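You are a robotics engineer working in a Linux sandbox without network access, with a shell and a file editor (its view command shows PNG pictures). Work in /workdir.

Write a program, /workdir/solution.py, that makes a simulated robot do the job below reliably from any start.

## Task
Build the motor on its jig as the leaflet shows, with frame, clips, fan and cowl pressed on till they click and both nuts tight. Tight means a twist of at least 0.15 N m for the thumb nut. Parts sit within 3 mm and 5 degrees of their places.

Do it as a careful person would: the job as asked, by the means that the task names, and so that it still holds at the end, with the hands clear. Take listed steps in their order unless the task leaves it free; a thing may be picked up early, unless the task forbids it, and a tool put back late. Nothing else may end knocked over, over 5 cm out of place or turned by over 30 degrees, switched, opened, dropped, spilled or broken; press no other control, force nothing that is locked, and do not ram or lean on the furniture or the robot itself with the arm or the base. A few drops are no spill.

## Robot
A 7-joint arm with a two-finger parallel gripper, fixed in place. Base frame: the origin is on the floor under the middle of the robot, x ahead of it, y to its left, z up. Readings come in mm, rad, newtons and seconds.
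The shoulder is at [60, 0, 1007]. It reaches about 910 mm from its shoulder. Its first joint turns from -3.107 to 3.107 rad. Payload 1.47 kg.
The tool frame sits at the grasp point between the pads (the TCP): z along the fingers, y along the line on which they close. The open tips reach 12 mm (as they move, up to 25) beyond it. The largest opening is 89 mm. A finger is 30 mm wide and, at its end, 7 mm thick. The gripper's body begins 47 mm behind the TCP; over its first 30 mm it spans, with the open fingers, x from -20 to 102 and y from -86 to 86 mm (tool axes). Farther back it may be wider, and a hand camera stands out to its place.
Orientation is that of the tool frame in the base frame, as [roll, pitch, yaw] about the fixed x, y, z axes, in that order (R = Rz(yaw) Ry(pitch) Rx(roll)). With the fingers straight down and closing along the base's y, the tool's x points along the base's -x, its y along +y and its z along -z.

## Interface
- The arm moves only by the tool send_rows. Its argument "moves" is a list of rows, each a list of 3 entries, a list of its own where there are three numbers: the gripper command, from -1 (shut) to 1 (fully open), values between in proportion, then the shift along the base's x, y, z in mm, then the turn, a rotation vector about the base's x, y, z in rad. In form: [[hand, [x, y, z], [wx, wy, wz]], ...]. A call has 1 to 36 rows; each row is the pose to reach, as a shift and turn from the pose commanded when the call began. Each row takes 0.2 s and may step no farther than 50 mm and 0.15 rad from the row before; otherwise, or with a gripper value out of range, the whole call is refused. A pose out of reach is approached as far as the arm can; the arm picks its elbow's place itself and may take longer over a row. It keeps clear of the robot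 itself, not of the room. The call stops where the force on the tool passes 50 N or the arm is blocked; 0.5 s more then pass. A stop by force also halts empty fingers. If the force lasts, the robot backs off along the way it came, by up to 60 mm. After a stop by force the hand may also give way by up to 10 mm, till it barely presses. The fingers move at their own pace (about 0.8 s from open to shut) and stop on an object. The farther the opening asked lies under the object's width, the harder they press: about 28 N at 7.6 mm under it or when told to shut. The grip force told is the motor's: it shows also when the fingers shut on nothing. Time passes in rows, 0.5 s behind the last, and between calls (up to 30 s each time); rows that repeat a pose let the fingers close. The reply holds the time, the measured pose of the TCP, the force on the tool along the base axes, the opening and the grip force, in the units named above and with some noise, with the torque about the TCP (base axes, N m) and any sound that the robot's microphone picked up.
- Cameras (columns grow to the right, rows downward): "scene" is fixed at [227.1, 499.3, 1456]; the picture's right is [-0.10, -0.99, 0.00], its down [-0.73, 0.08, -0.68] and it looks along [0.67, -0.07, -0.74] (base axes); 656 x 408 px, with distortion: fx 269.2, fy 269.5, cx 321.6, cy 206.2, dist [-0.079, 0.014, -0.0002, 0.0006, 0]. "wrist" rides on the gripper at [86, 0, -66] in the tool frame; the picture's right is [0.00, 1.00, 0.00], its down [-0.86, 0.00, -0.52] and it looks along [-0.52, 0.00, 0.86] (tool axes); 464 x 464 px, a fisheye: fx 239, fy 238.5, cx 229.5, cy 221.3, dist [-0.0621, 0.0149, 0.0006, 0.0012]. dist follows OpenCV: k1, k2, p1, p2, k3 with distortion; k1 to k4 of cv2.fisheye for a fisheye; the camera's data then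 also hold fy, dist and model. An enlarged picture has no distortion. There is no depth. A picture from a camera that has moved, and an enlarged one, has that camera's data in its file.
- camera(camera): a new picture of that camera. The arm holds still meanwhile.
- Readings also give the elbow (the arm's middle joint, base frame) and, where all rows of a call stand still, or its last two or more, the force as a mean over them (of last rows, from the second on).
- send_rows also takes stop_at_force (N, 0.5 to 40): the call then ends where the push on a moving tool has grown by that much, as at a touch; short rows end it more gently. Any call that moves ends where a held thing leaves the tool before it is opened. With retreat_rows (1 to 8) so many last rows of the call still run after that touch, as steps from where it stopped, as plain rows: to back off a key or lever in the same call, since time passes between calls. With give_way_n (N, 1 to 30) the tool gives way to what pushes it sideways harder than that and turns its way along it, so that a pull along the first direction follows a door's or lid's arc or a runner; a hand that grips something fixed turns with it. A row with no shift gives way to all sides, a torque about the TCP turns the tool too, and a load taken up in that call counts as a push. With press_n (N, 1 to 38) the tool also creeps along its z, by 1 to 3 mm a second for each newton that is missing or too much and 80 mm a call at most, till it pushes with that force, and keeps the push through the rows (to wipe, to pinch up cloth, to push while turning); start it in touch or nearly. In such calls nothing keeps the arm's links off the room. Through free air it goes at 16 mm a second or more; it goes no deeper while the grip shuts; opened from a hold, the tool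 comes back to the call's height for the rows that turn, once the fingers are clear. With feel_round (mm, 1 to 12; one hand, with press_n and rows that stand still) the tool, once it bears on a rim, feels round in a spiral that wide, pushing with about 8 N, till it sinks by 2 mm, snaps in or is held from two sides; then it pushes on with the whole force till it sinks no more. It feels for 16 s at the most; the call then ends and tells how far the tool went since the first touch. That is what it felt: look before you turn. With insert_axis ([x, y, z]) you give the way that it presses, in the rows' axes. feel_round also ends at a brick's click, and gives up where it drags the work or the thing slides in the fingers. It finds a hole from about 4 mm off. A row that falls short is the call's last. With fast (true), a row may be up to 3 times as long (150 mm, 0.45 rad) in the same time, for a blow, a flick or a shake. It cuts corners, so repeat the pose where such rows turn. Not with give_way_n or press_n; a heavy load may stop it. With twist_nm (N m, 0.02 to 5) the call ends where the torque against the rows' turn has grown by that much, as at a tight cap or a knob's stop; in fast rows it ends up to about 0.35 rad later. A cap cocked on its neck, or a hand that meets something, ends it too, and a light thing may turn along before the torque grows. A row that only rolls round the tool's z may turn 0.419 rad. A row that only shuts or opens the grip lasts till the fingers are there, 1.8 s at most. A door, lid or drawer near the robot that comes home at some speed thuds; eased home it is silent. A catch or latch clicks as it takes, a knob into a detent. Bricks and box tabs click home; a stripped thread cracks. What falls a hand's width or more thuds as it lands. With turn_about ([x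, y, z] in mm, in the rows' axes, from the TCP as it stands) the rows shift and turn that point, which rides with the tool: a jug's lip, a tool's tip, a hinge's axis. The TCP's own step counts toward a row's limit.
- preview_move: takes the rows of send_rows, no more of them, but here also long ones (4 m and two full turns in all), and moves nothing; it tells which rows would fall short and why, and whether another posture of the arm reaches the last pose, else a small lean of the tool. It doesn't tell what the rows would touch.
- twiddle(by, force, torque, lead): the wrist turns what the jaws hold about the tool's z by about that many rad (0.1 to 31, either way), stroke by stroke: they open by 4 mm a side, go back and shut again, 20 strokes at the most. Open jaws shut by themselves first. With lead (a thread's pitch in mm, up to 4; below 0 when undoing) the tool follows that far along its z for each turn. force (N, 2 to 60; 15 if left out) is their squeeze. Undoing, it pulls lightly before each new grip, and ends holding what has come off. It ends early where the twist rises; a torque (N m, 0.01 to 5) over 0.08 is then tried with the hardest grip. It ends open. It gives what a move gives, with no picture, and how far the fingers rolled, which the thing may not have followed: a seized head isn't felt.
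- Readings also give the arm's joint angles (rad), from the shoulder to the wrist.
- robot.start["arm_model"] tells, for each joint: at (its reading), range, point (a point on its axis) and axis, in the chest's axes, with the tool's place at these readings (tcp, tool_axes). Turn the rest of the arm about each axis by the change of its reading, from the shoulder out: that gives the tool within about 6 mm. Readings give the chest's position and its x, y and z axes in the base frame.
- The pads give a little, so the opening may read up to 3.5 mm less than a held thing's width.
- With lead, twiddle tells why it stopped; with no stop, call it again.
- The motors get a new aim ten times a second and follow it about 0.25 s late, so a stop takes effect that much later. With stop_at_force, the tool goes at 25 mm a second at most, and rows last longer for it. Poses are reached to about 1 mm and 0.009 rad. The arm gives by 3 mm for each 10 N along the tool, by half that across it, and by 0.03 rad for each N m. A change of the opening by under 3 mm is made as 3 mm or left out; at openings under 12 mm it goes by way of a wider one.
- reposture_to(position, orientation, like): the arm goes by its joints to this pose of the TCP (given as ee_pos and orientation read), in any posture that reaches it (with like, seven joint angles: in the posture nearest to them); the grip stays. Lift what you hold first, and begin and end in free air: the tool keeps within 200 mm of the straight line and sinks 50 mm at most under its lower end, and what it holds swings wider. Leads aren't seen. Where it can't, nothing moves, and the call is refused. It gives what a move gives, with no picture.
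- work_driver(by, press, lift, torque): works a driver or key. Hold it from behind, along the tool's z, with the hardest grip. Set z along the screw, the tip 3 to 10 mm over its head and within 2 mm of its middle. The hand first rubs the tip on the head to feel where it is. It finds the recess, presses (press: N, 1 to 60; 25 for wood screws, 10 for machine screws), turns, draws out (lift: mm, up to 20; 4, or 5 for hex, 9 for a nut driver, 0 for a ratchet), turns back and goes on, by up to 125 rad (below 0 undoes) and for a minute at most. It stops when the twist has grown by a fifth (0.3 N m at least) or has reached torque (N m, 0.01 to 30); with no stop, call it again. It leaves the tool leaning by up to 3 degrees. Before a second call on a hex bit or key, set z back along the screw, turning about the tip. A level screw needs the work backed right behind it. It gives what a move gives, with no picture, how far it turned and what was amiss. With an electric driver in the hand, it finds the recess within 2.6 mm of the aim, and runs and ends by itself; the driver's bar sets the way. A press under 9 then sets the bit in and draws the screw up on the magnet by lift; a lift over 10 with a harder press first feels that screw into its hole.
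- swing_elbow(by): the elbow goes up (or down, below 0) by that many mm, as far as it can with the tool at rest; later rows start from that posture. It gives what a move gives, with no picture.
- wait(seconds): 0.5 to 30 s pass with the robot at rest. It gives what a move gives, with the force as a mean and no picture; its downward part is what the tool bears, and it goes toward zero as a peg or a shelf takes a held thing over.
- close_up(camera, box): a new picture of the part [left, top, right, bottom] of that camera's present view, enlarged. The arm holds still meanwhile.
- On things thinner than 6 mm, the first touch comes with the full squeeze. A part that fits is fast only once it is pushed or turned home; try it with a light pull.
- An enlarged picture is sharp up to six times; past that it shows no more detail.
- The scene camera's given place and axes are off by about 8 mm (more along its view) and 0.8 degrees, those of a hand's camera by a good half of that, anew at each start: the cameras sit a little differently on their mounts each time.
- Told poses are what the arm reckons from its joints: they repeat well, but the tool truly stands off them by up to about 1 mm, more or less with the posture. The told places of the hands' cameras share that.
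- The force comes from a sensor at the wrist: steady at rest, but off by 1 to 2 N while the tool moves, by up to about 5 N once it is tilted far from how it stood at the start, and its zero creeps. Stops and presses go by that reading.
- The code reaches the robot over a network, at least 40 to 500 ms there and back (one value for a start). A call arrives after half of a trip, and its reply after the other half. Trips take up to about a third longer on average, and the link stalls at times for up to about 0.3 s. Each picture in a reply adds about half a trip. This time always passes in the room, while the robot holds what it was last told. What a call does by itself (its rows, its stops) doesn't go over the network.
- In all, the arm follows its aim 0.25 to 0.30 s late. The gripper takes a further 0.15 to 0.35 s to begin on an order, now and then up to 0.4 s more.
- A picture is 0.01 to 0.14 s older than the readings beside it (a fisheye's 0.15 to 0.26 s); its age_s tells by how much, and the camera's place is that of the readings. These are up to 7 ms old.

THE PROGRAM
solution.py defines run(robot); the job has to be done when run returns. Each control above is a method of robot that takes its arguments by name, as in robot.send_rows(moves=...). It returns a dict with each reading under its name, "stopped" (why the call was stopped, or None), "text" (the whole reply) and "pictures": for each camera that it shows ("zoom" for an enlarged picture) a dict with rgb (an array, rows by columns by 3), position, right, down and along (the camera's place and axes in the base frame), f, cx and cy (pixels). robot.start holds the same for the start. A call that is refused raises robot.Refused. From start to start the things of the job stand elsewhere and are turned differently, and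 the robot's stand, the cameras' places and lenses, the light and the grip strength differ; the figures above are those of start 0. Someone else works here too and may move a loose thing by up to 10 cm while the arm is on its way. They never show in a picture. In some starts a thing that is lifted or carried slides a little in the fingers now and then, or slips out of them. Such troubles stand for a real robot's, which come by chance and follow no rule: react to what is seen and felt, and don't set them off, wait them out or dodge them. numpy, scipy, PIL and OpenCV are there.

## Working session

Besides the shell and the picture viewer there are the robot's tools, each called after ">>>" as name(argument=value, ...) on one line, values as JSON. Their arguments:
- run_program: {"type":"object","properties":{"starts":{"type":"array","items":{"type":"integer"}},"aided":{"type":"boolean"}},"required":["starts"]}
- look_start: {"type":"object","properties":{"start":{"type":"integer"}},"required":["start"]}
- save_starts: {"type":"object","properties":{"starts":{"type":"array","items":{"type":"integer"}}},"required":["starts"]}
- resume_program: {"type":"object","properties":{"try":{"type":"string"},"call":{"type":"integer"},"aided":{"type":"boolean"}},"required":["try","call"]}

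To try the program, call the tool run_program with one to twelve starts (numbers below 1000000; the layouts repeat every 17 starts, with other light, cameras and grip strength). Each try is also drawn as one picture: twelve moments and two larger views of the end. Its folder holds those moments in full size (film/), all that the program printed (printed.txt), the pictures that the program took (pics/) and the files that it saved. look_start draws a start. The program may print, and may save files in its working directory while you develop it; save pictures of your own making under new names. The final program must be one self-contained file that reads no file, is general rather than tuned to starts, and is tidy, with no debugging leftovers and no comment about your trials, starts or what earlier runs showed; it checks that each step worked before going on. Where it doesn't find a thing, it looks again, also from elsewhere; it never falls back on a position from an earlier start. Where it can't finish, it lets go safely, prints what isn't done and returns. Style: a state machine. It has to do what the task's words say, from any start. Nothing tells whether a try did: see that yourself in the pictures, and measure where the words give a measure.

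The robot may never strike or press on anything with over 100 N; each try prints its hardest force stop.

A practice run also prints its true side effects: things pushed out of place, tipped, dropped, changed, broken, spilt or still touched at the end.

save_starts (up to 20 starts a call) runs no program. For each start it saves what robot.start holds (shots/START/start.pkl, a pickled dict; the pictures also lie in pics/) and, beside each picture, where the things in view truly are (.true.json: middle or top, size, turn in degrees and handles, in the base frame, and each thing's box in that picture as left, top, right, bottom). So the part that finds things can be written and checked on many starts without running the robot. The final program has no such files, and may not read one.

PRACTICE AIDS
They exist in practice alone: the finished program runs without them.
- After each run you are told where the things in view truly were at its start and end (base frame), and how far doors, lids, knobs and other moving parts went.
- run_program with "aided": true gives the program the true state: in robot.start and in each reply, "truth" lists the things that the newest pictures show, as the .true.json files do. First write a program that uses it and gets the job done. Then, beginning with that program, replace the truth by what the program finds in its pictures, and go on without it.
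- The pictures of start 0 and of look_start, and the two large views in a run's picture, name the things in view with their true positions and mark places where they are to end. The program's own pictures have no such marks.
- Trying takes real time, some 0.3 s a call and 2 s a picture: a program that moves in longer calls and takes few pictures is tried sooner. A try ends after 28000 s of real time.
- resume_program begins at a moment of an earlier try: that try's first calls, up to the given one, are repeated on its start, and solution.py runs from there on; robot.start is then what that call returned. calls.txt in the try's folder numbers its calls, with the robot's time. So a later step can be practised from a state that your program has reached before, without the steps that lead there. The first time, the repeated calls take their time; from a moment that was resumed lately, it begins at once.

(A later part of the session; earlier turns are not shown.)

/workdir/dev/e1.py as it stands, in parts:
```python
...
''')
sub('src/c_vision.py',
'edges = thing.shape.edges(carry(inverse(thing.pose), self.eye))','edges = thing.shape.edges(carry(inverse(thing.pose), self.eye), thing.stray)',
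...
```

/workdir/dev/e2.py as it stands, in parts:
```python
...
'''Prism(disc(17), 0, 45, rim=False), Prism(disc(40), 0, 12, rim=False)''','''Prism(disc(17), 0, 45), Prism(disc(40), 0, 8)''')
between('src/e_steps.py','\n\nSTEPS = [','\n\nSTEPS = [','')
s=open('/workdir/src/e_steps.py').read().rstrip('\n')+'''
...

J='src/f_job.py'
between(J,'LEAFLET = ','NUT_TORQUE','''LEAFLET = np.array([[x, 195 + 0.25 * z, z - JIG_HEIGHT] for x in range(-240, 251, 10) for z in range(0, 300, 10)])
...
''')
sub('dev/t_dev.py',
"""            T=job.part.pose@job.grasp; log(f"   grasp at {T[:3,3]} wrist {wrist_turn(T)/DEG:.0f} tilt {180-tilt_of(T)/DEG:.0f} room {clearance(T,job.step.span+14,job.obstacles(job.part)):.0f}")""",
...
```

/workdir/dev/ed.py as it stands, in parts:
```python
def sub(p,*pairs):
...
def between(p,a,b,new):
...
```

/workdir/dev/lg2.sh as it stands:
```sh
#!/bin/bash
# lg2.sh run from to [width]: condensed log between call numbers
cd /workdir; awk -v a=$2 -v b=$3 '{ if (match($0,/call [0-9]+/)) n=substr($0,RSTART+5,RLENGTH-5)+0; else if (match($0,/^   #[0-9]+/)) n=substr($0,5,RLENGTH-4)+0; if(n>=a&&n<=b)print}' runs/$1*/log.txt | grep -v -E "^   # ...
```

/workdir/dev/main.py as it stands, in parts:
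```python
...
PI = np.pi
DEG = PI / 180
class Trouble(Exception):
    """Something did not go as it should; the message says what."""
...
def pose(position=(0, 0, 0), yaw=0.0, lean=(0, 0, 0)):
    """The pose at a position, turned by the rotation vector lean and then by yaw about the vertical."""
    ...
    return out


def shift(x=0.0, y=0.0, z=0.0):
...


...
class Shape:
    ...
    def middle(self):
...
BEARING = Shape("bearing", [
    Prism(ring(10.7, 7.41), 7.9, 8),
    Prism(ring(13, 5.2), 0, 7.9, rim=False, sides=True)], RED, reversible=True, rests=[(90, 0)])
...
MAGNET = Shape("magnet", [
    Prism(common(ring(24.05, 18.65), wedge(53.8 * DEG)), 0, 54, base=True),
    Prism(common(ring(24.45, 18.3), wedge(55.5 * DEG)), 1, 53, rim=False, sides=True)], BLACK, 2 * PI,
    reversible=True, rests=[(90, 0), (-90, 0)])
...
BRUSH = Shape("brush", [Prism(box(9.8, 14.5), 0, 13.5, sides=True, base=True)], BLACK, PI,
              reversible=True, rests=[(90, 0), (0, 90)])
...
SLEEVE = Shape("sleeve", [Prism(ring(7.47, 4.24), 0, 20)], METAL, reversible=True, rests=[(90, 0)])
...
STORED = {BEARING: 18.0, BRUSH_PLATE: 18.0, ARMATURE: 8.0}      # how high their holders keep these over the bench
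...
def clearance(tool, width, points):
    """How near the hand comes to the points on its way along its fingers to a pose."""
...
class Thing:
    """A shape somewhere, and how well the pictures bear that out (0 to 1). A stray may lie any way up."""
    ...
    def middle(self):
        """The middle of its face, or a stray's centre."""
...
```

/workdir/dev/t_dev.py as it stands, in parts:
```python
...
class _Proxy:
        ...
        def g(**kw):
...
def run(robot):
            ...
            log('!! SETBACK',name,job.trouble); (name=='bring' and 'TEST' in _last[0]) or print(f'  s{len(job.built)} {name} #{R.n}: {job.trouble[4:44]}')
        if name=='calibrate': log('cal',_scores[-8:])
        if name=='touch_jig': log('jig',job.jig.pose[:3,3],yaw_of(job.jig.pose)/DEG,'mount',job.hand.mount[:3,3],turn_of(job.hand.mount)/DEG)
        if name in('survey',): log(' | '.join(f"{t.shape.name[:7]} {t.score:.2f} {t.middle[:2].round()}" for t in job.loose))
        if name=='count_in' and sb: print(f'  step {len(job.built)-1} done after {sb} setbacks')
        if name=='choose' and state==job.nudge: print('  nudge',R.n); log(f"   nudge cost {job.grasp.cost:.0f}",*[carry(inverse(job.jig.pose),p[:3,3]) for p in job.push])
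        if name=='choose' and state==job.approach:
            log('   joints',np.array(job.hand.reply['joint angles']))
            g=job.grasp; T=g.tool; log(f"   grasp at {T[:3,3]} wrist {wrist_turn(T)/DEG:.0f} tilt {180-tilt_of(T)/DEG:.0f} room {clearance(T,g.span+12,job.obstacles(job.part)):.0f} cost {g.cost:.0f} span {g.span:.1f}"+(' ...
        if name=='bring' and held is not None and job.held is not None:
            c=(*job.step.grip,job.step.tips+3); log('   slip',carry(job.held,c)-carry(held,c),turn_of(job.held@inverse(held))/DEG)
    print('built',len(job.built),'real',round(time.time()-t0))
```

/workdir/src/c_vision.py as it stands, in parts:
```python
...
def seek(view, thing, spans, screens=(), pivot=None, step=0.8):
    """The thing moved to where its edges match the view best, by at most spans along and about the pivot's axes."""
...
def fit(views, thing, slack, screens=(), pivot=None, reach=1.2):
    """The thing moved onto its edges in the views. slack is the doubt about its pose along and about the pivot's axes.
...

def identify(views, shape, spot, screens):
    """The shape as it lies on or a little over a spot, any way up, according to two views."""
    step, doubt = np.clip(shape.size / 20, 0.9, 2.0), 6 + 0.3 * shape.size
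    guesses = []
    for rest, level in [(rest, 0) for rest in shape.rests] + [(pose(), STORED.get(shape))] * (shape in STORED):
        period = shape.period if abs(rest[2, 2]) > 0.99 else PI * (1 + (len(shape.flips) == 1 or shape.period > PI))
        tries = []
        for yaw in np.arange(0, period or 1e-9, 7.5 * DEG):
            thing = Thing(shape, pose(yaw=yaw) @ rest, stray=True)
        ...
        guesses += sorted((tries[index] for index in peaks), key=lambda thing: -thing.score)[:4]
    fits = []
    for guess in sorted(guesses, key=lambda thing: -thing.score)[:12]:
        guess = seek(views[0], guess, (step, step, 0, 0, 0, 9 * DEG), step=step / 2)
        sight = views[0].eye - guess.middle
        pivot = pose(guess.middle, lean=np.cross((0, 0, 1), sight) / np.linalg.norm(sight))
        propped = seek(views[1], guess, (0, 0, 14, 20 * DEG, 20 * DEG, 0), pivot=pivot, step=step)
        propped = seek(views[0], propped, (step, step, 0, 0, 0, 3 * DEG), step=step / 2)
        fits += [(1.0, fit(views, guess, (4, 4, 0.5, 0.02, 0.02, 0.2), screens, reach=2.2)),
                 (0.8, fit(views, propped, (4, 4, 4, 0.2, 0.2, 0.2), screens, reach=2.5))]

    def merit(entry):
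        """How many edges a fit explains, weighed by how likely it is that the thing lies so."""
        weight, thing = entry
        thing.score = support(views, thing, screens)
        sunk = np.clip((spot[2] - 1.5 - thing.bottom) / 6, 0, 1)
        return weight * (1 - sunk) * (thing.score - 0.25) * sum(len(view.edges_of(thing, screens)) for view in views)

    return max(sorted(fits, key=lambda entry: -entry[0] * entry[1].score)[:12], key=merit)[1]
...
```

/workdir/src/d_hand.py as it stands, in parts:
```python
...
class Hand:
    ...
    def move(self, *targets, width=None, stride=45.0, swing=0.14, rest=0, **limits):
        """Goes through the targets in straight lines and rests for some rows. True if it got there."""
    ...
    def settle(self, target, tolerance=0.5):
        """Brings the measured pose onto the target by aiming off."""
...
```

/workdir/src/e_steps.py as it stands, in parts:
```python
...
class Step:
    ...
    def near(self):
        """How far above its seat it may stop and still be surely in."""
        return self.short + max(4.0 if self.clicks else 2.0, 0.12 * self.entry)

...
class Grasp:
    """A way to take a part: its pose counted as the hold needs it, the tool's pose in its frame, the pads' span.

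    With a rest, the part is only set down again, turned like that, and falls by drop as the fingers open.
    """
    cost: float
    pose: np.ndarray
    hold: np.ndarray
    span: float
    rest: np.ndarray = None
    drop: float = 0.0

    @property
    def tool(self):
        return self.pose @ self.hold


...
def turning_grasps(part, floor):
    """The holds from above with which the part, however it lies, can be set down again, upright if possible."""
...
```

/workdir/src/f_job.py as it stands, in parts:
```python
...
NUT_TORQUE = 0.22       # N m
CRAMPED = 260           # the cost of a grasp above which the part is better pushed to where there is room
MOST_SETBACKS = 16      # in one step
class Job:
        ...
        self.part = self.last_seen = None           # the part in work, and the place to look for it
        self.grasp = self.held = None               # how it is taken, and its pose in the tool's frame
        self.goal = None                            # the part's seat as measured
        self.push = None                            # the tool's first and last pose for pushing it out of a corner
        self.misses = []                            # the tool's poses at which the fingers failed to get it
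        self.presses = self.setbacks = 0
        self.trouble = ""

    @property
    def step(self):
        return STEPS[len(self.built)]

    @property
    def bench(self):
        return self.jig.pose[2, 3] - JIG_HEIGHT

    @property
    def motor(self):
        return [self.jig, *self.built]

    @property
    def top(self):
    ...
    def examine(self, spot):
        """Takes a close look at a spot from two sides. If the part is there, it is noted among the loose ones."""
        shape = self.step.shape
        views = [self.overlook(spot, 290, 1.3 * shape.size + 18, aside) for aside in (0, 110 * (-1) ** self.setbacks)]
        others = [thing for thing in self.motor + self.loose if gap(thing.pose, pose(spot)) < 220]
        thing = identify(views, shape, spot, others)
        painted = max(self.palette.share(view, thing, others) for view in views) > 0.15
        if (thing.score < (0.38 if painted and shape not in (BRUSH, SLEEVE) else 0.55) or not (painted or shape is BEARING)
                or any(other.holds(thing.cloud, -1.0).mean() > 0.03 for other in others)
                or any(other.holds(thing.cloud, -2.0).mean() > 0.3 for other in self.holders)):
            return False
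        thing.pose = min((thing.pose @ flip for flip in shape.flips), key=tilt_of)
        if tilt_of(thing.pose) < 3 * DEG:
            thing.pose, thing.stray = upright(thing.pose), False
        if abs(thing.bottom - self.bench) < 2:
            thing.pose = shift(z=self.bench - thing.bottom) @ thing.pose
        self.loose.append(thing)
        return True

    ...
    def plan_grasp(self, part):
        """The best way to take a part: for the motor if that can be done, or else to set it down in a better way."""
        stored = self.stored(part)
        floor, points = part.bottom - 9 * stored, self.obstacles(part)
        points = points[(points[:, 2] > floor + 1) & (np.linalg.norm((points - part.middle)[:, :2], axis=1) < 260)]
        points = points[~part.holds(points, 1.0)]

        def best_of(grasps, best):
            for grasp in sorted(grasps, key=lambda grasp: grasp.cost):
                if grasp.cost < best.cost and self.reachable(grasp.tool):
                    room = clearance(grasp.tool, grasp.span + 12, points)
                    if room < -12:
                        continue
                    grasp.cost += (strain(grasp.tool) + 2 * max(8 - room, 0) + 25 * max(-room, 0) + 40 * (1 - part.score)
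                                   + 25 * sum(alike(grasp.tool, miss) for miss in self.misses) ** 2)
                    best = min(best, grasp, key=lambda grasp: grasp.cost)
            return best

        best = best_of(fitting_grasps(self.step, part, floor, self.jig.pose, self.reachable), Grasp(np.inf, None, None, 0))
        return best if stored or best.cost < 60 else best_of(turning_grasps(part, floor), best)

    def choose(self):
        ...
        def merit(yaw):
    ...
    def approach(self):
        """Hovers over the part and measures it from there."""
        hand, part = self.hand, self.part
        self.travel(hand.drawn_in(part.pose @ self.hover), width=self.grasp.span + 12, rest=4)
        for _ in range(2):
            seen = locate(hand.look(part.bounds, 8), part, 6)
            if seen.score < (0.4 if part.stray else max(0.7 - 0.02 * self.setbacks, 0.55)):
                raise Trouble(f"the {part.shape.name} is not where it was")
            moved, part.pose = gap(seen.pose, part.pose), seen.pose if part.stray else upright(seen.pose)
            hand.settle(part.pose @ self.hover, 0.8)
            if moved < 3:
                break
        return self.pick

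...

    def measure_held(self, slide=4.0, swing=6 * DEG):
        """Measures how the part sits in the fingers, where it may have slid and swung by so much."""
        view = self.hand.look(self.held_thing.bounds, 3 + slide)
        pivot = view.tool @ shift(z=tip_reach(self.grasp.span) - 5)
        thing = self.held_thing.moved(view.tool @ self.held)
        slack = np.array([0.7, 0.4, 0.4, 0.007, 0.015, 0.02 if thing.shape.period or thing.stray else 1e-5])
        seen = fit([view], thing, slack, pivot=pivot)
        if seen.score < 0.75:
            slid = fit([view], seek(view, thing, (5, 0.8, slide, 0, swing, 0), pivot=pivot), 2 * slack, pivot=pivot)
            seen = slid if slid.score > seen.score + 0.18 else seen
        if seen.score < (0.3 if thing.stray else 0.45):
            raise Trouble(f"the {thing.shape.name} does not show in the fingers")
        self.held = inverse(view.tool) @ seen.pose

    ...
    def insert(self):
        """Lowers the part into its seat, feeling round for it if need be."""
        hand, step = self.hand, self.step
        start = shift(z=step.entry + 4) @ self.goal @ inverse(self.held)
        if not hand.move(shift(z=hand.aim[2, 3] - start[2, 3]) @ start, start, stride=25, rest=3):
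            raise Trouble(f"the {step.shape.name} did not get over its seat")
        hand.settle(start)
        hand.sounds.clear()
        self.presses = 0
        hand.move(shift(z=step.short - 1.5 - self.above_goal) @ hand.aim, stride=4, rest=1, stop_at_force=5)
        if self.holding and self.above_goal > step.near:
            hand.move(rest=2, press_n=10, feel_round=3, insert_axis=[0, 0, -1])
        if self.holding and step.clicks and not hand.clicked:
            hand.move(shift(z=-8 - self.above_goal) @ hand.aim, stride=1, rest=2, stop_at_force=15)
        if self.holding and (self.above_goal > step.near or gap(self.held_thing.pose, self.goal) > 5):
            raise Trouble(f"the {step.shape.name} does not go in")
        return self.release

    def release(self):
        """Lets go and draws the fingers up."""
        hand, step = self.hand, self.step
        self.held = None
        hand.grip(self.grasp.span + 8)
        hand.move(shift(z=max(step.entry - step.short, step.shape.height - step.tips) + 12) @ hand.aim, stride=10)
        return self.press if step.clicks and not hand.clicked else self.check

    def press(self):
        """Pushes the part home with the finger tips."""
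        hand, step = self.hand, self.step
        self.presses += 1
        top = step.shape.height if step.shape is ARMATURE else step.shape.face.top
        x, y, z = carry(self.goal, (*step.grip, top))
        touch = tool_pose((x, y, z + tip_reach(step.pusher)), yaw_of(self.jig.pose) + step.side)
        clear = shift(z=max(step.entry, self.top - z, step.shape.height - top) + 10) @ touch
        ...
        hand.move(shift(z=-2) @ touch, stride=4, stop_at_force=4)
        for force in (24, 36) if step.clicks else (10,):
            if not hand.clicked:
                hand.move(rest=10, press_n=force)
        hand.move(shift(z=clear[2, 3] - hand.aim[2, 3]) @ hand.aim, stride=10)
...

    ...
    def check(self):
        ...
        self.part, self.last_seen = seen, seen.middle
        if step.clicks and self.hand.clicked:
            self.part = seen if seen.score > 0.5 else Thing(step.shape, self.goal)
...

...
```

```bash
cd /workdir; dev/lg2.sh 028_start28 437 800 150 | grep -v "^ #" | grep -v -E "^ fit .* s0\.[0-3]|identify" | head -70
```

```text
== 11 sleeve bring call 437 real 754
!! TEST DROP at row 3 of 33
!! SETBACK bring the sleeve was lost or held up on the way
 slip [0. 0. 0.] [ 0. -0. 0.]
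== 11 sleeve search call 440 real 759
 fit 0446_6_sleeve s0.49 n185 J[ 208. -141.25 -26.38] yaw58.9 up[ 49.04 -29.62]
 fit 0502_0_sleeve s0.43 n185 J[303.52 100.64 -19.54] yaw-179.4 up[ 0.14 56.9 ]
 fit 0522_6_sleeve s0.41 n185 J[-360.78 41.49 -26.3 ] yaw90.0 up[57.29 0.02]
 fit 0538_2_sleeve s0.41 n185 J[-315.53 69.23 -15.24] yaw179.8 up[-0.04 55.54]
 fit 0542_4_sleeve s0.42 n185 J[-322.22 68.48 -17.7 ] yaw179.5 up[ 0.05 55.69]
== 11 sleeve survey call 556 real 906
fan 0.89 [569. 123.] | thumb n 0.89 [776. -39.] | bearing 0.87 [804. 159.] | thumb n 0.87 [698. 32.] | fan end 0.84 [417. 393.] | sleeve 0.80 [674. -7
 grasp at [673.99 -70.36 767.98] wrist 7 tilt 0 room 36 cost 10 span 15.0
 fit 0582_1_sleeve s1.00 n110 J[ 286.8 -174.92 -34.02] yaw44.8 up[-0.02 -0.01]
== 11 sleeve bring call 587 real 942
 fit 0590_2_sleeve s0.98 n90 J[ -2.84 2.53 133.71] yaw0.1 up[-0. 0.24]
 fit 0591_3_brushpla s0.69 n117 J[-0.21 1.11 69.49] yaw-0.3 up[-0.08 0.01]
 slip [-0.13 -0.5 -0.01] [-0.13 0. 0. ]
== 11 sleeve insert call 591 real 952
== 11 sleeve check call 598 real 962
 fit 0604_5_sleeve s0.97 n98 J[43.16 0.87 75.89] yaw-0.3 up[0.19 0.03]
 fit 0604_7_sleeve s0.97 n98 J[43.16 0.87 75.88] yaw-0.3 up[0.19 0.03]
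== 11 sleeve count_in call 604 real 965
!! SETBACK choose no sleeve is to be had
== 12 sleeve search call 605 real 966
 fit 0611_9_sleeve s0.49 n185 J[ 207.59 -141.62 -26.19] yaw58.1 up[ 48.64 -30.27]
 fit 0617_1_sleeve s0.43 n185 J[ 206.75 -142.68 -25.86] yaw58.4 up[ 48.79 -29.99]
 fit 0639_1_sleeve s0.40 n185 J[302.12 100.63 -21.37] yaw-178.4 up[ 0.41 56.82]
 fit 0657_7_sleeve s0.41 n185 J[-360.59 41.26 -26.25] yaw89.8 up[57.29 -0.16]
 fit 0661_9_sleeve s0.40 n185 J[-353.01 26.35 -25.78] yaw123.6 up[47.7 31.74]
 fit 0673_3_sleeve s0.41 n185 J[301.92 100.48 -19.56] yaw-179.2 up[ 0.23 56.98]
 fit 0681_7_sleeve s0.45 n185 J[286.74 78.75 -26.09] yaw103.4 up[55.74 13.27]
== 12 sleeve survey call 723 real 1099
fan 0.89 [569. 123.] | thumb n 0.89 [776. -39.] | bearing 0.87 [804. 159.] | thumb n 0.87 [698. 32.] | fan end 0.84 [417. 393.] | cowl 0.73 [804. 27.]
!! SETBACK choose no sleeve is to be had
== 12 sleeve search call 748 real 1120
 fit 0754_5_sleeve s0.79 n185 J[ 205.83 -144.93 -26.99] yaw58.3 up[ 48.76 -30.08]
 grasp at [643.38 -16.15 769.16] wrist -75 tilt 20 room 25 cost 51 span 14.9 TURN to 0 slant 70 drop 0.0
 fit 0756_6_sleeve s0.89 n185 J[ 205.59 -144.6 -26.31] yaw58.7 up[ 48.97 -29.75]
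== 12 sleeve set_down call 760 real 1134
 fit 0763_7_sleeve s1.00 n116 J[ 160.3 -119.41 -21.32] yaw-159.4 up[ 0.06 -0.57]
 grasp at [622.68 57.79 767.9 ] wrist 0 tilt 0 room 19 cost 2 span 15.0
 fit 0771_8_sleeve s1.00 n110 J[ 160.13 -119.73 -34.07] yaw-129.3 up[-0.01 -0.01]
== 12 sleeve bring call 775 real 1158
 fit 0778_9_sleeve s0.97 n88 J[-88.11 1.88 134.27] yaw179.6 up[0.02 0.04]
 fit 0779_0_brushpla s0.76 n137 J[-0.06 0.86 69.68] yaw-0.2 up[0.09 0.01]
 slip [-0.55 -0.42 -0.29] [-0.1 -0.02 0. ]
== 12 sleeve insert call 779 real 1169
== 12 sleeve check call 784 real 1184
 fit 0790_2_sleeve s0.99 n100 J[-42.86 0.95 75.76] yaw179.8 up[0.27 0.11]
 fit 0790_4_sleeve s0.99 n100 J[-42.86 0.95 75.76] yaw179.8 up[0.27 0.12]
== 12 sleeve count_in call 790 real 1188
 grasp at [800.52 155.99 783.33] wrist 33 tilt 12 room 7 cost 18 span 26.0
 fit 0792_5_bearing s0.99 n155 J[217.08 79.65 -16.21] yaw-0.2 up[ 0. -0.03]
== 13 bearing bring call 795 real 1193
 fit 0797_6_bearing s0.99 n145 J[ -1.06 -45.23 139.89] yaw0.4 up[0.1 0.11]
 fit 0798_7_armature s0.93 n322 J[ -0.61 0.64 -20.19] yaw-0.5 up[-0.06 -0.04]
 slip [-0.42 -0.28 -0.44] [ 0.11 -0.22 0. ]
== 13 bearing insert call 798 real 1201
```

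```bash
cd /workdir; grep -n -B3 -E "fit (0446|0611|0617|0754)_" runs/028_start28/log.txt | grep identify | cut -c1-150; python3 dev/mont.py pics/m.png 3 0.7 runs/028_start28/ov/{0446,0611,0754}*
```

```text
653-   identify at [ 216.28 -150.68  -33.87] 2s [0.76, 0.49, 0.49, 0.46, 0.44, 0.42, 0.4, 0.37] tilt 90 bottom 0.1
811-   identify at [ 217.22 -154.78  -33.87] 1s [0.78, 0.72, 0.49, 0.45, 0.43, 0.43, 0.4, 0.4] tilt 91 bottom 0.1
817-   identify at [ 205.59 -145.19  -33.87] 2s [0.71, 0.68, 0.68, 0.62, 0.61, 0.5, 0.43, 0.43] tilt 92 bottom 0.1
936-   identify at [ 217.22 -154.78  -33.87] 1s [0.8, 0.79, 0.79, 0.7, 0.51, 0.43, 0.42, 0.4] tilt 90 bottom -0.5
```

View /workdir/pics/m.png

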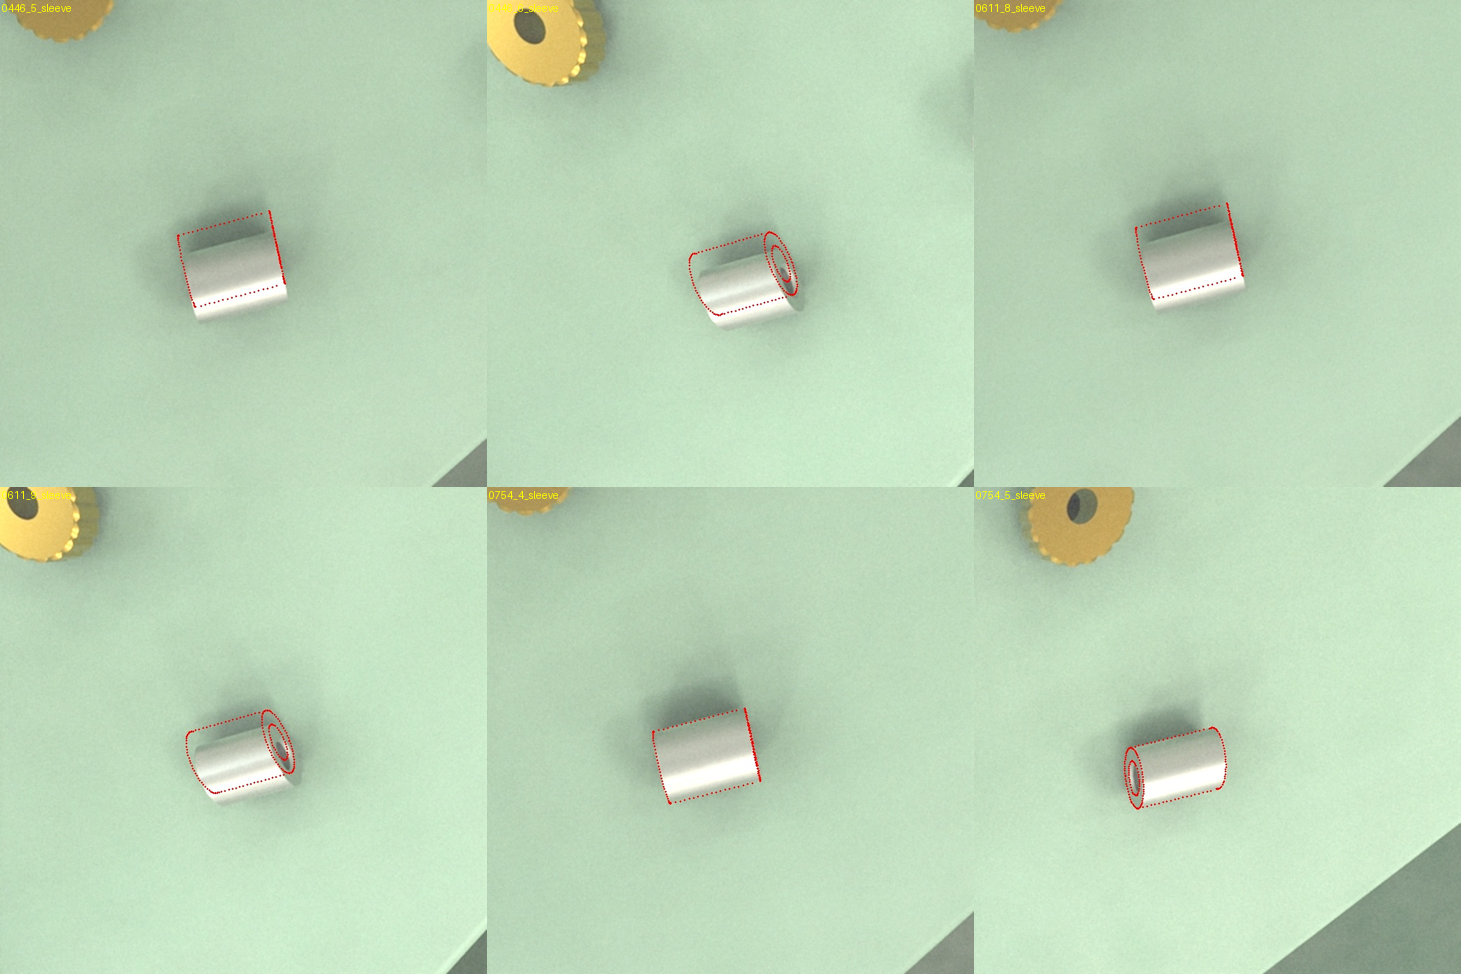

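```bash
cd /workdir/dev; python3 x10.py . 028_start28 028_start25 028_start32 > /tmp/a.txt; cat > p1.py <<'E'
from ed import *
sub('src/c_vision.py','''        fits += [(1.0, fit(views, guess, (4, 4, 0.5, 0.02, 0.02, 0.2), screens, reach=2.2)),
                 (0.8, fit(views, propped, (4, 4, 4, 0.2, 0.2, 0.2), screens, reach=2.5))]
''','''        fits.append((0.8, fit(views, propped, (4, 4, 4, 0.2, 0.2, 0.2), screens, reach=2.5)))
        for lying in guess, seek(views[1], guess, (6, 6, 0, 0, 0, 0), step=step / 2):
            fits.append((1.0, fit(views, lying, (4, 4, 0.5, 0.02, 0.02, 0.2), screens, reach=2.2)))
''')
sub('src/f_job.py','''        if (thing.score < (0.38 if painted and shape not in (BRUSH, SLEEVE) else 0.55) or not (painted or shape is BEARING)
''','''        enough = 0.55 if shape in (BRUSH, SLEEVE) else 0.38 if painted else 0.45
        if (thing.score < enough or not (painted or shape is BEARING)
''','''                    room = clearance(grasp.tool, grasp.span + 12, points)
                    if room < -12:
                        continue
''','''                    room = clearance(grasp.tool, grasp.span + grasp.play, points)
                    if room < 1:
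                        grasp.play /= 2
                        room = min(clearance(grasp.tool, grasp.span + grasp.play, points), 1)
                    if room < -2:
                        continue
''','''        return best if stored or best.cost < 60 else best_of(turning_grasps(part, floor), best)
''','''        for rise in (0, 5, 10, 15):
            if not stored and best.cost > 60 + 4 * rise:
                best = best_of(turning_grasps(part, floor + rise), best)
        return best
''','width=self.grasp.span + 12, rest=4','width=self.grasp.span + self.grasp.play, rest=4','CRAMPED = 260','CRAMPED = 200')
sub('src/e_steps.py','''    drop: float = 0.0

''','''    drop: float = 0.0
    play: float = 12.0      # how much wider than the span the fingers come down

''')
sub('dev/t_dev.py','g.span+12','g.span+g.play')
E
PYTHONPATH=. python3 p1.py; ./build.sh t_dev.py; python3 x10.py . 028_start28 028_start25 028_start32 > /tmp/b.txt; diff <(sort /tmp/a.txt) <(sort /tmp/b.txt) | grep '^[<>]' | sort -k2,3 -s | cut -c1-60 | column -c 180
```

```text
bash: column: command not found
```

```bash
cd /workdir; dev/lg2.sh 028_start28 180 205 190; echo; dev/lg2.sh 028_start29 628 697 190; echo; dev/lg2.sh 028_start32 440 452 150; grep -E "bearing" runs/028_start32/log.txt | sed -n 1,40p | grep -E "fit" | cut -c1-120 | head -12
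```

```text
== 4 magnet bring call 181 real 319
 fit 0184_9_magnet s0.72 n96 J[ 45.23 0.88 128.04] yaw-179.8 up[-0.52 -0.31]
 fit 0184_0_magnet s0.76 n99 J[ 45.06 0.92 128.26] yaw-179.5 up[-0.57 -0.33]
 fit 0185_1_frame s0.73 n332 J[ 1.16 0.6 10.09] yaw-1.6 up[ 0.06 -0.15]
 slip [-0.29 -0.1 0.01] [-0.13 -0.29 -0.79]
== 4 magnet insert call 185 real 328
 #187 12 {'stop': 5} t437 p[ -0.3 -17.9 108. ] F[-1.1 -0.1 -0.1] w12.8 stopped in row 10
 #188 2 {'pres': 10, 'feel': 3, 'inse': [0, 0, -1]} t456 p[ -5.4 -22.4 95.4] F[5.4 0.5 7.3] w12.8 the tool went since the first touch: [-7.0, 0.2, -0.2]
!! SETBACK insert the magnet does not go in
 fit 0190_2_magnet s0.40 n96 J[-2.08 -2.89 31.86] yaw176.0 up[-1.03 -1.61]
 fit 0190_3_magnet s0.42 n98 J[-1.15 -2.07 31.52] yaw180.0 up[-1.22 -2.59]
!! SETBACK recover the magnet does not show in the fingers
== 4 magnet put_down call 190 real 358
 #192 19 {'stop': 3} t467 p[ -62.2 -101.9 29.8] F[-0.4 -0.1 0.2] w12.8 stopped in row 10
== 4 magnet search call 194 real 367
 identify at [-49.6 -98.99 -33.87] 4s [0.98, 0.96, 0.87, 0.86, 0.79, 0.79, 0.37, 0.35] tilt 0 bottom 0.4
 fit 0200_5_magnet s0.87 n207 J[-60.19 -82.17 -33.58] yaw-176.0 up[-0.03 -0.02]
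 grasp at [481.45 226.29 803.87] wrist -69 tilt 0 room 5 cost 14 span 13.2
 fit 0202_6_magnet s0.92 n164 J[-60.67 -82.13 -34.17] yaw-175.8 up[-0.01 0.06]
 #203 8 {'stop': 6} t494 p[-58.6 -99.5 30.1] F[-0.4 0.2 0.3] w25.3
== 4 magnet bring call 205 real 382

 #628 10 {'stop': 6} t1684 p[257.4 -46.1 -9.8] F[0.2 0.6 0.2] w69.9
== 18 cowl bring call 630 real 1428
 fit 0632_4_cowl s0.81 n579 J[-44.35 1.01 139.94] yaw-0.5 up[ 0.18 -0.02]
 fit 0633_5_fanendsh s0.75 n139 J[ 0.68 0.57 95.33] yaw-0.3 up[-0.15 0.01]
 slip [ 0. -0.24 -0.04] [ 0.02 -0.18 0. ]
== 18 cowl insert call 633 real 1436
 #635 7 {'stop': 5} t1700 p[ 1.8 0.6 138.2] F[0.3 0.2 0.6] w57.3 stopped in row 6:
 #636 2 {'pres': 10, 'feel': 3, 'inse': [0, 0, -1]} t1718 p[ 1.4 -0.4 137.5] F[3.4 0.4 6.9] w57.3 the tool went since the first touch: [-1.0, -0.5, -0.4]
 #637 16 {'stop': 15} t1721 p[ 1.9 0.2 136. ] F[0.3 0.4 0.6] w57.3 heard: snap stopped in row 13
!! SETBACK insert the cowl does not go in
 fit 0639_6_cowl s0.28 n577 J[ 0.75 0.5 111.25] yaw-1.2 up[ 0.21 -0.42]
 fit 0639_7_cowl s0.74 n577 J[ 0.38 0.68 107.36] yaw-1.2 up[0.07 0.04]
== 18 cowl bring call 639 real 1494
 fit 0641_8_cowl s0.76 n578 J[-43.94 1.9 138.92] yaw-0.2 up[-2.42 0.07]
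 fit 0642_9_fanendsh s0.17 n143 J[ 1.77 -0.07 95.34] yaw-2.3 up[-0.04 -0.01]
 slip [0.04 0.06 0.27] [0.11 2.37 0. ]
== 18 cowl insert call 642 real 1508
 #644 7 {'stop': 5} t1732 p[ 2.8 0.3 136.6] F[ -1. -0.3 -12.2] w57.3
 #645 11 {'stop': 15} t1736 p[ 3.1 1.4 136.3] F[-6.1 -3. 0.8] w57.3
== 18 cowl press call 647 real 1529
 #649 8 {'stop': 4} t1745 p[ 1. 0.7 155.8] F[-0.3 0.1 0.7] w44.4 stopped in row 8:
 #650 10 {'pres': 24} t1749 p[ 1. 2. 155.4] F[-6.7 -3.3 26.8] w44.4
 #651 10 {'pres': 36} t1752 p[ 0.8 2.7 154.6] F[-9.2 -3.9 37.3] w46.7
 #652 3 t1753 p[ 1. 2.8 155.7] F[-2. 0.1 4.1] w40.7 stopped in row 1: the held thing left the tool
== 18 cowl check call 652 real 1551
 fit 0658_1_cowl s0.62 n587 J[ 0.83 0.4 107.36] yaw-0.3 up[0.13 0.21]
 fit 0658_3_cowl s0.62 n587 J[ 0.83 0.4 107.36] yaw-0.3 up[0.13 0.21]
== 18 cowl press call 658 real 1556
 #660 8 {'stop': 4} t1766 p[ 0.9 0.3 155.7] F[0.3 0.2 0.8] w43.7 stopped in row 8:
 #661 10 {'pres': 24} t1769 p[ 0.8 2.4 154.1] F[-7.2 -2.8 24.6] w49.7
 #662 10 {'pres': 36} t1772 p[ 1. 2.8 155.2] F[-10.2 -3.6 35.7] w44.4
 #663 3 t1774 p[ 0.2 0.8 157.1] F[0.2 0.5 0.3] w53.6 stopped in row 3: the held thing left the tool
== 18 cowl check call 663 real 1577
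 fit 0669_5_cowl s0.62 n587 J[ 0.71 0.63 107.76] yaw-0.3 up[-0.09 0.25]
 fit 0669_7_cowl s0.62 n587 J[ 0.71 0.63 107.76] yaw-0.3 up[-0.09 0.25]
!! SETBACK check the cowl does not go home
 grasp at [595.27 254.76 906.51] wrist -41 tilt 0 room 6 cost 3 span 57.6
 fit 0672_8_cowl s0.82 n587 J[ 0.53 0.83 107.55] yaw29.7 up[-0.04 -0.01]
 #674 10 {'stop': 6} t1791 p[ 0.5 0.8 132.1] F[0.3 0.5 0. ] w69.7
 #676 2 t1794 p[ -0.1 0.6 146.4] F[ 0.5 0.5 -0.4] w57.5 heard: pop
== 18 cowl bring call 676 real 1589
 fit 0678_9_cowl s0.78 n578 J[-44.41 1.38 139.06] yaw-0.3 up[-0.02 -0.07]
 fit 0679_0_fanendsh s0.79 n142 J[ 0.33 0.12 95.23] yaw-0.6 up[-0.14 0.01]
 slip [ 0.14 -0.32 0.1 ] [-0.05 0.14 0. ]
== 18 cowl insert call 679 real 1593
 #682 7 {'stop': 5} t1804 p[ -0. -0.4 133.6] F[0.1 0.2 0.2] w57.5 stopped in row 7:
 #683 12 {'stop': 15} t1808 p[ 0.2 -0.1 133.4] F[-3.8 -2.1 12.5] w57.5
== 18 cowl press call 685 real 1607
 #687 8 {'stop': 4} t1816 p[ 1.2 0.3 156.9] F[0.1 0.3 1.3] w44.4 stopped in row 8:
 #688 10 {'pres': 24} t1820 p[ 0.9 1.6 155.6] F[-6.5 -3.4 27.1] w42.3 heard: snap
 #689 3 t1821 p[ 0.5 -0.1 161.1] F[0.7 0.5 0. ] w43.7 stopped in row 3: the held thing left the tool
== 18 cowl check call 689 real 1620
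 fit 0695_2_cowl s0.56 n587 J[ 0.41 0.04 107.66] yaw-0.6 up[-0.13 0.19]
 fit 0695_4_cowl s0.56 n587 J[ 0.41 0.04 107.66] yaw-0.6 up[-0.13 0.19]
== 18 cowl count_in call 695 real 1623
== 19 withdraw call 695 real 1623

 fit 0445_3_sleeve s0.25 n98 J[-40.91 0.55 75.62] yaw179.8 up[-0.29 0.06]
 fit 0445_5_sleeve s0.85 n99 J[-44.34 0.86 75.84] yaw179.8 up[ 0.04 -0.09]
== 12 sleeve count_in call 445 real 700
!! SETBACK choose the fingers cannot get at the bearing
== 13 bearing search call 446 real 704
 identify at [268.02 114.74 -33.46] 2s [0.58, 0.46, 0.37, 0.34, 0.2, 0.2, 0.2, 0.17] tilt 86 bottom -0.3
 fit 0452_7_bearing s0.34 n161 J[269.55 121.23 -21.3 ] yaw180.0 up[ 0.05 57.17]
   fit 0065_8_bearing s0.99 n152 J[162.5   79.56 -15.52] yaw60.0 up[0.   0.01]
   fit 0077_0_bearing s0.44 n292 J[113.31  54.06 -19.51] yaw90.1 up[57.22  0.13]
   fit 0093_2_bearing s0.39 n162 J[508.71 -73.32 -20.79] yaw179.8 up[ 0.19 57.09]
   fit 0095_3_bearing s0.96 n155 J[217.64  79.72 -15.54] yaw15.0 up[0.01 0.01]
   fit 0105_5_bearing s0.84 n320 J[217.99  79.77 -16.12] yaw44.6 up[-0.33  0.26]
   fit 0107_6_bearing s0.98 n154 J[217.9   80.12 -15.91] yaw44.6 up[0.03 0.04]
   fit 0112_7_bearing s1.00 n135 J[-44.89   1.01  31.92] yaw0.0 up[1.12 0.24]
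   fit 0124_0_bearing s0.99 n131 J[0.24 0.11 8.2 ] yaw-0.2 up[0.3  0.12]
   fit 0124_2_bearing s0.99 n131 J[0.24 0.11 8.2 ] yaw-0.2 up[0.3  0.12]
   fit 0452_7_bearing s0.34 n161 J[269.55 121.23 -21.3 ] yaw180.0 up[ 0.05 57.17]
   fit 0456_9_bearing s0.82 n320 J[101.93  47.73 -34.61] yaw45.9 up[0.49 0.28]
   fit 0458_0_bearing s0.98 n152 J[101.75  48.12 -33.83] yaw-74.1 up[0.04 0.02]
```

```bash
cd /workdir; diff <(sort /tmp/a.txt) <(sort /tmp/b.txt) | grep '^[<>]' | sort -k2,3 -s | cut -c1-60 | paste - - | head -40; dev/lg2.sh 028_start32 93 100 150; python3 dev/mont.py pics/m.png 4 0.55 runs/028_start32/ov/{0077,0093}*
```

```text
< 2 105 bearing s0.84 c0.96 p0.30 t0 b17.8	> 2 105 bearing s0.84 c0.97 p0.30 t0 b17.8
< 2 162 magnet s0.90 c0.00 p0.94 t90 b0.0	< 2 228 magnet s0.32 c0.00 p0.89 t89 b2.2
< 2 232 magnet s0.81 c0.89 p0.80 t0 b0.5	< 2 289 brushpla s0.85 c0.83 p0.60 t0 b17.8
< 2 452 bearing s0.39 c0.00 p0.00 t86 b-0.2	< 2 485 fanendsh s0.87 c0.92 p0.86 t0 b-0.2
< 2 518 thumbnut s0.69 c0.72 p0.53 t2 b13.0	< 2 77 bearing s0.45 c0.00 p0.06 t93 b1.1
> 2 77 bearing s0.41 c0.00 p0.18 t91 b0.3	< 5 137 magnet s0.70 c0.00 p0.95 t90 b-1.1
< 5 424 bearing s0.34 c0.00 p0.00 t72 b7.4	< 5 77 bearing s0.56 c0.00 p0.10 t90 b-0.3
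< 8 138 magnet s0.76 c0.00 p0.93 t90 b-0.3	< 8 200 magnet s0.89 c0.97 p0.81 t0 b0.4
< 8 250 brushpla s0.85 c0.86 p0.46 t14 b-0.2	< 8 316 brush s0.91 c0.91 p0.57 t1 b0.1
< 8 350 clip s0.88 c0.00 p0.49 t90 b-0.6	< 8 389 clip s0.81 c0.00 p0.50 t90 b-0.7
< 8 446 sleeve s0.50 c0.00 p0.47 t90 b0.0	> 8 446 sleeve s0.85 c0.00 p0.52 t90 b-0.5
< 8 450 sleeve s0.39 c0.00 p0.42 t92 b-0.6	> 8 450 sleeve s0.80 c0.00 p0.51 t89 b-0.2
> 8 454 sleeve s0.32 c0.00 p0.61 t90 b-0.2	< 8 460 sleeve s0.34 c0.00 p0.26 t91 b0.1
> 8 460 sleeve s0.42 c0.40 p0.27 t1 b0.5	< 8 472 sleeve s0.40 c0.00 p0.30 t78 b-5.1
> 8 472 sleeve s0.32 c0.00 p0.26 t89 b-0.1	< 8 476 sleeve s0.32 c0.00 p0.21 t89 b-0.2
> 8 476 sleeve s0.38 c0.00 p0.24 t86 b-0.7	> 8 480 sleeve s0.31 c0.00 p0.25 t91 b0.9
< 8 490 sleeve s0.33 c0.00 p0.27 t86 b-1.0	> 8 490 sleeve s0.34 c0.00 p0.26 t86 b-0.8
< 8 526 sleeve s0.37 c0.00 p0.44 t89 b-0.0	> 8 526 sleeve s0.46 c0.00 p0.51 t90 b0.8
< 8 556 sleeve s0.30 c0.00 p0.53 t89 b-1.6	< 8 681 sleeve s0.42 c0.00 p0.27 t90 b0.4
< 8 79 bearing s0.79 c0.96 p0.32 t0 b0.1	< 8 882 thumbnut s0.86 c0.00 p0.69 t90 b-0.9
 grasp at [799.36 159.92 788.53] wrist -42 tilt 14 room 7 cost 33 span 26.0
 fit 0095_3_bearing s0.96 n155 J[217.64 79.72 -15.54] yaw15.0 up[0.01 0.01]
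 #97 6 {'stop': 6} t210 p[212.1 78.3 14.9] F[0.5 0.2 0.2] w37.6
!! SETBACK pick the fingers did not close on the bearing
== 1 bearing search call 99 real 192
```

View /workdir/pics/m.png

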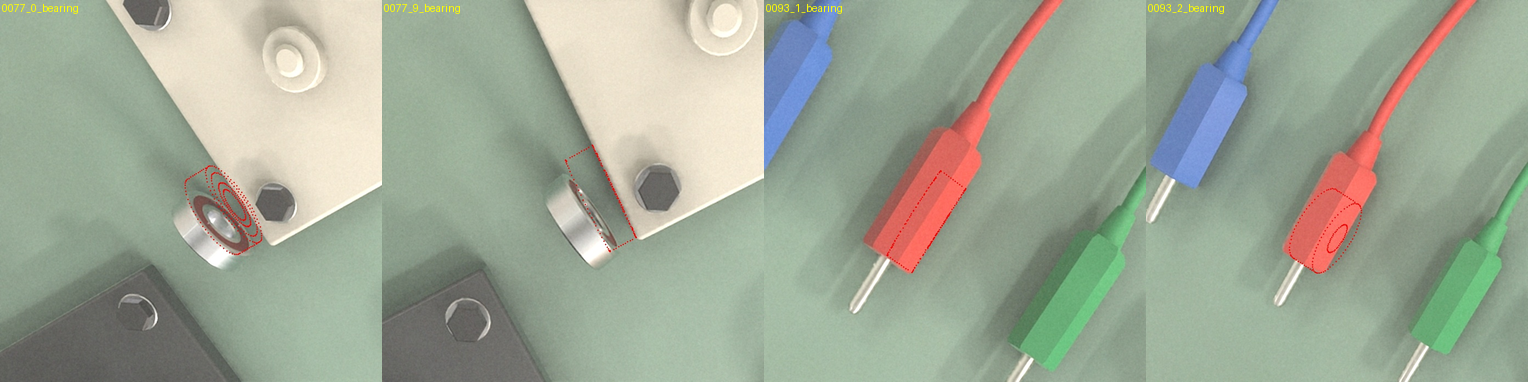

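```bash
cd /workdir/dev; grep -E "^   #(97|98|99|109|110) " ../runs/028_start32/log.txt | cut -c1-150; grep -E -A1 "^   #12[3-6] " ../runs/028_start27/log.txt | cut -c1-170; cat > p1.py <<'E'
from ed import *
between('src/c_vision.py','def identify','    def merit(entry)','''def likely_poses(view, shape, spot, step):
    """The ways in which the shape may lie near a spot according to one view, the likeliest first."""
    doubt, guesses = 6 + 0.3 * shape.size, []
    for rest, level in [(rest, 0) for rest in shape.rests] + [(pose(), STORED.get(shape))] * (shape in STORED):
        period = shape.period if abs(rest[2, 2]) > 0.99 else PI * (1 + (len(shape.flips) == 1 or shape.period > PI))
        tries = []
        for yaw in np.arange(0, period or 1e-9, 7.5 * DEG):
            thing = Thing(shape, pose(yaw=yaw) @ rest, stray=True)
            thing.pose = shift(*spot[:2] - thing.middle[:2], spot[2] + level - thing.bottom) @ thing.pose
            tries.append(seek(view, thing, (doubt, doubt, 0, 0, 0, 0), step=step))
        scores = np.array([thing.score for thing in tries])
        peaks = np.flatnonzero(scores >= maximum_filter1d(scores, 5, mode="wrap"))
        guesses += sorted((tries[index] for index in peaks), key=lambda thing: -thing.score)[:4]
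    return sorted(guesses, key=lambda thing: -thing.score)


def identify(views, shape, spot, screens):
    """The shape as it lies on or a little over a spot, any way up, according to two views."""
    step, fits = np.clip(shape.size / 20, 0.9, 2.0), []
    for first, second in views, views[::-1]:
        for guess in likely_poses(first, shape, spot, step)[:9]:
            guess = seek(first, guess, (step, step, 0, 0, 0, 9 * DEG), step=step / 2)
            sight = first.eye - guess.middle
            pivot = pose(guess.middle, lean=np.cross((0, 0, 1), sight) / np.linalg.norm(sight))
            propped = seek(second, guess, (0, 0, 14, 20 * DEG, 20 * DEG, 0), pivot=pivot, step=step)
            propped = seek(first, propped, (step, step, 0, 0, 0, 3 * DEG), step=step / 2)
            fits += [(1.0, fit(views, guess, (4, 4, 0.5, 0.02, 0.02, 0.2), screens, reach=2.2)),
                     (0.8, fit(views, propped, (4, 4, 4, 0.2, 0.2, 0.2), screens, reach=2.5))]

''')
sub('src/f_job.py','0.55 if shape in (BRUSH, SLEEVE) else 0.38 if painted else 0.45','0.55 if shape in (BRUSH, SLEEVE) else 0.48 if shape.size < 20 else 0.38',
'''        if not hand.move(shift(z=hand.aim[2, 3] - start[2, 3]) @ start, start, stride=25, rest=3):
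            raise Trouble(f"the {step.shape.name} did not get over its seat")
        hand.settle(start)
        hand.sounds.clear()
        self.presses = 0
''','''        hand.sounds.clear()
        self.presses = 0
        if not hand.move(shift(z=hand.aim[2, 3] - start[2, 3]) @ start, start, stride=25, rest=3):
            raise Trouble(f"the {step.shape.name} did not get over its seat")
        hand.settle(start)
''','''        if self.holding and self.above_goal > step.near:
''','''        if self.holding and not self.snapped and self.above_goal > step.near:
''','''        if self.holding and step.clicks and not hand.clicked:
''','''        if self.holding and not self.snapped and step.clicks:
''','''        if self.holding and (self.above_goal > step.near''','''        if self.holding and not self.snapped and (self.above_goal > step.near''',
'self.press if step.clicks and not hand.clicked else','self.press if step.clicks and not self.snapped else',
'''            if not hand.clicked:
''','''            if not self.snapped:
''','if step.clicks and self.hand.clicked:','if self.snapped:',
'''    def measure_held(''','''    @property
    def snapped(self):
        """Whether the part is one that clicks home and was heard to."""
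        return self.step.clicks and any("snap" in sound or "click" in sound for sound in self.hand.sounds)

    def measure_held(''')
sub('src/d_hand.py','''    @property
    def clicked(self):
        return any("snap" in sound or "click" in sound for sound in self.sounds)

''','')
sub('src/e_steps.py','''        return self.short + max(4.0 if self.clicks else 2.0, 0.12 * self.entry)''','''        return self.short + max(4.0 if self.clicks else 2.0, (0.3 if self.shape is MAGNET else 0.12) * self.entry)''')
E
PYTHONPATH=. python3 p1.py; ./build.sh t_dev.py; time python3 x10.py . 028_start28 028_start25 028_start32 > /tmp/b.txt; sort /tmp/b.txt | paste - - -; grep -h -o "heard.*" ../runs/02[5-8]*/log.txt | cut -c1-40 | sed 's/ stopped.*//' | sort | uniq -c
```

```text
   #97 6 {'stop': 6} t210 p[212.1  78.3  14.9] F[0.5 0.2 0.2] w37.6
   #98 2  t212 p[211.4  78.6  18.5] F[-2.8 -0.2  5. ] w0.0
   #99 2  t214 p[211.6  78.3  19.1] F[0.  0.4 1.7] w7.9
   #109 2  t235 p[215.   77.8  13.8] F[0.3 0.4 0.4] w25.5
   #110 2  t236 p[215.3  77.9  28.8] F[0.2 0.  0.3] w25.5
   #124 8 {'stop': 6} t289 p[-227.3 -186.2   30. ] F[-0.1 -0.5  0.5] w25.2
   #125 2  t291 p[-227.3 -186.2   30.1] F[-0.2 -0.6  0.5] w13.3
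   #126 2  t292 p[-226.6 -185.3   45.8] F[-0.4 -0.5  1.9] w0.0 stopped in row 2: the held thing left the tool; the commanded pose is now the measured one
!! SETBACK pick the magnet did not come up with the fingers
2 105 bearing s0.84 c0.97 p0.30 t0 b17.8	2 162 magnet s0.90 c0.00 p0.94 t90 b0.0	2 228 magnet s0.32 c0.00 p0.91 t90 b1.0
2 232 magnet s0.81 c0.90 p0.80 t0 b0.5	2 289 brushpla s0.85 c0.83 p0.60 t0 b17.8	2 452 bearing s0.39 c0.00 p0.00 t86 b-0.2
2 485 fanendsh s0.87 c0.92 p0.86 t0 b-0.2	2 518 thumbnut s0.69 c0.73 p0.52 t1 b13.0	2 77 bearing s0.59 c0.00 p0.16 t90 b0.4
2 93 bearing s0.40 c0.00 p0.50 t85 b0.2	49 48	5 137 magnet s0.72 c0.00 p0.93 t90 b-1.3
5 424 bearing s0.34 c0.00 p0.00 t72 b7.4	5 428 bearing s0.35 c0.00 p0.00 t89 b0.0	5 442 bearing s0.41 c0.00 p0.00 t70 b1.6
5 77 bearing s0.58 c0.00 p0.11 t89 b-0.3	8 138 magnet s0.76 c0.00 p0.93 t90 b-0.3	8 200 magnet s0.89 c0.97 p0.81 t0 b0.4
8 250 brushpla s0.85 c0.85 p0.46 t14 b-0.2	8 316 brush s0.92 c0.92 p0.57 t1 b0.1	8 350 clip s0.89 c0.00 p0.49 t90 b-0.6
8 389 clip s0.81 c0.00 p0.50 t90 b-0.7	8 446 sleeve s0.85 c0.00 p0.52 t90 b-0.5	8 450 sleeve s0.45 c0.00 p0.46 t91 b7.7
8 454 sleeve s0.32 c0.00 p0.18 t93 b-1.0	8 460 sleeve s0.34 c0.00 p0.26 t91 b0.1	8 472 sleeve s0.34 c0.00 p0.42 t94 b-0.8
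8 476 sleeve s0.32 c0.00 p0.21 t89 b-0.2	8 480 sleeve s0.39 c0.00 p0.06 t85 b0.2	8 484 sleeve s0.38 c0.00 p0.26 t87 b-0.6
8 490 sleeve s0.33 c0.00 p0.27 t86 b-1.0	8 498 sleeve s0.36 c0.00 p0.25 t90 b0.9	8 502 sleeve s0.38 c0.00 p0.25 t87 b-0.4
8 508 sleeve s0.35 c0.00 p0.33 t95 b-1.1	8 522 sleeve s0.41 c0.00 p0.33 t91 b-0.2	8 526 sleeve s0.37 c0.00 p0.44 t89 b-0.0
8 534 sleeve s0.35 c0.00 p0.45 t92 b-0.7	8 538 sleeve s0.49 c0.00 p0.36 t104 b6.6	8 542 sleeve s0.42 c0.00 p0.31 t104 b3.9
8 546 sleeve s0.46 c0.00 p0.48 t92 b-1.3	8 556 sleeve s0.32 c0.33 p0.60 t3 b-0.7	8 681 sleeve s0.42 c0.00 p0.27 t90 b0.4
8 79 bearing s0.79 c0.96 p0.32 t0 b0.1	8 882 thumbnut s0.87 c0.00 p0.69 t90 b-0.9	
      1 heard: pop
     96 heard: snap
     14 heard: thud
      1 heard: thud, thud, thud
real	1m3.469s
user	1m52.315s
sys	0m0.510s
```

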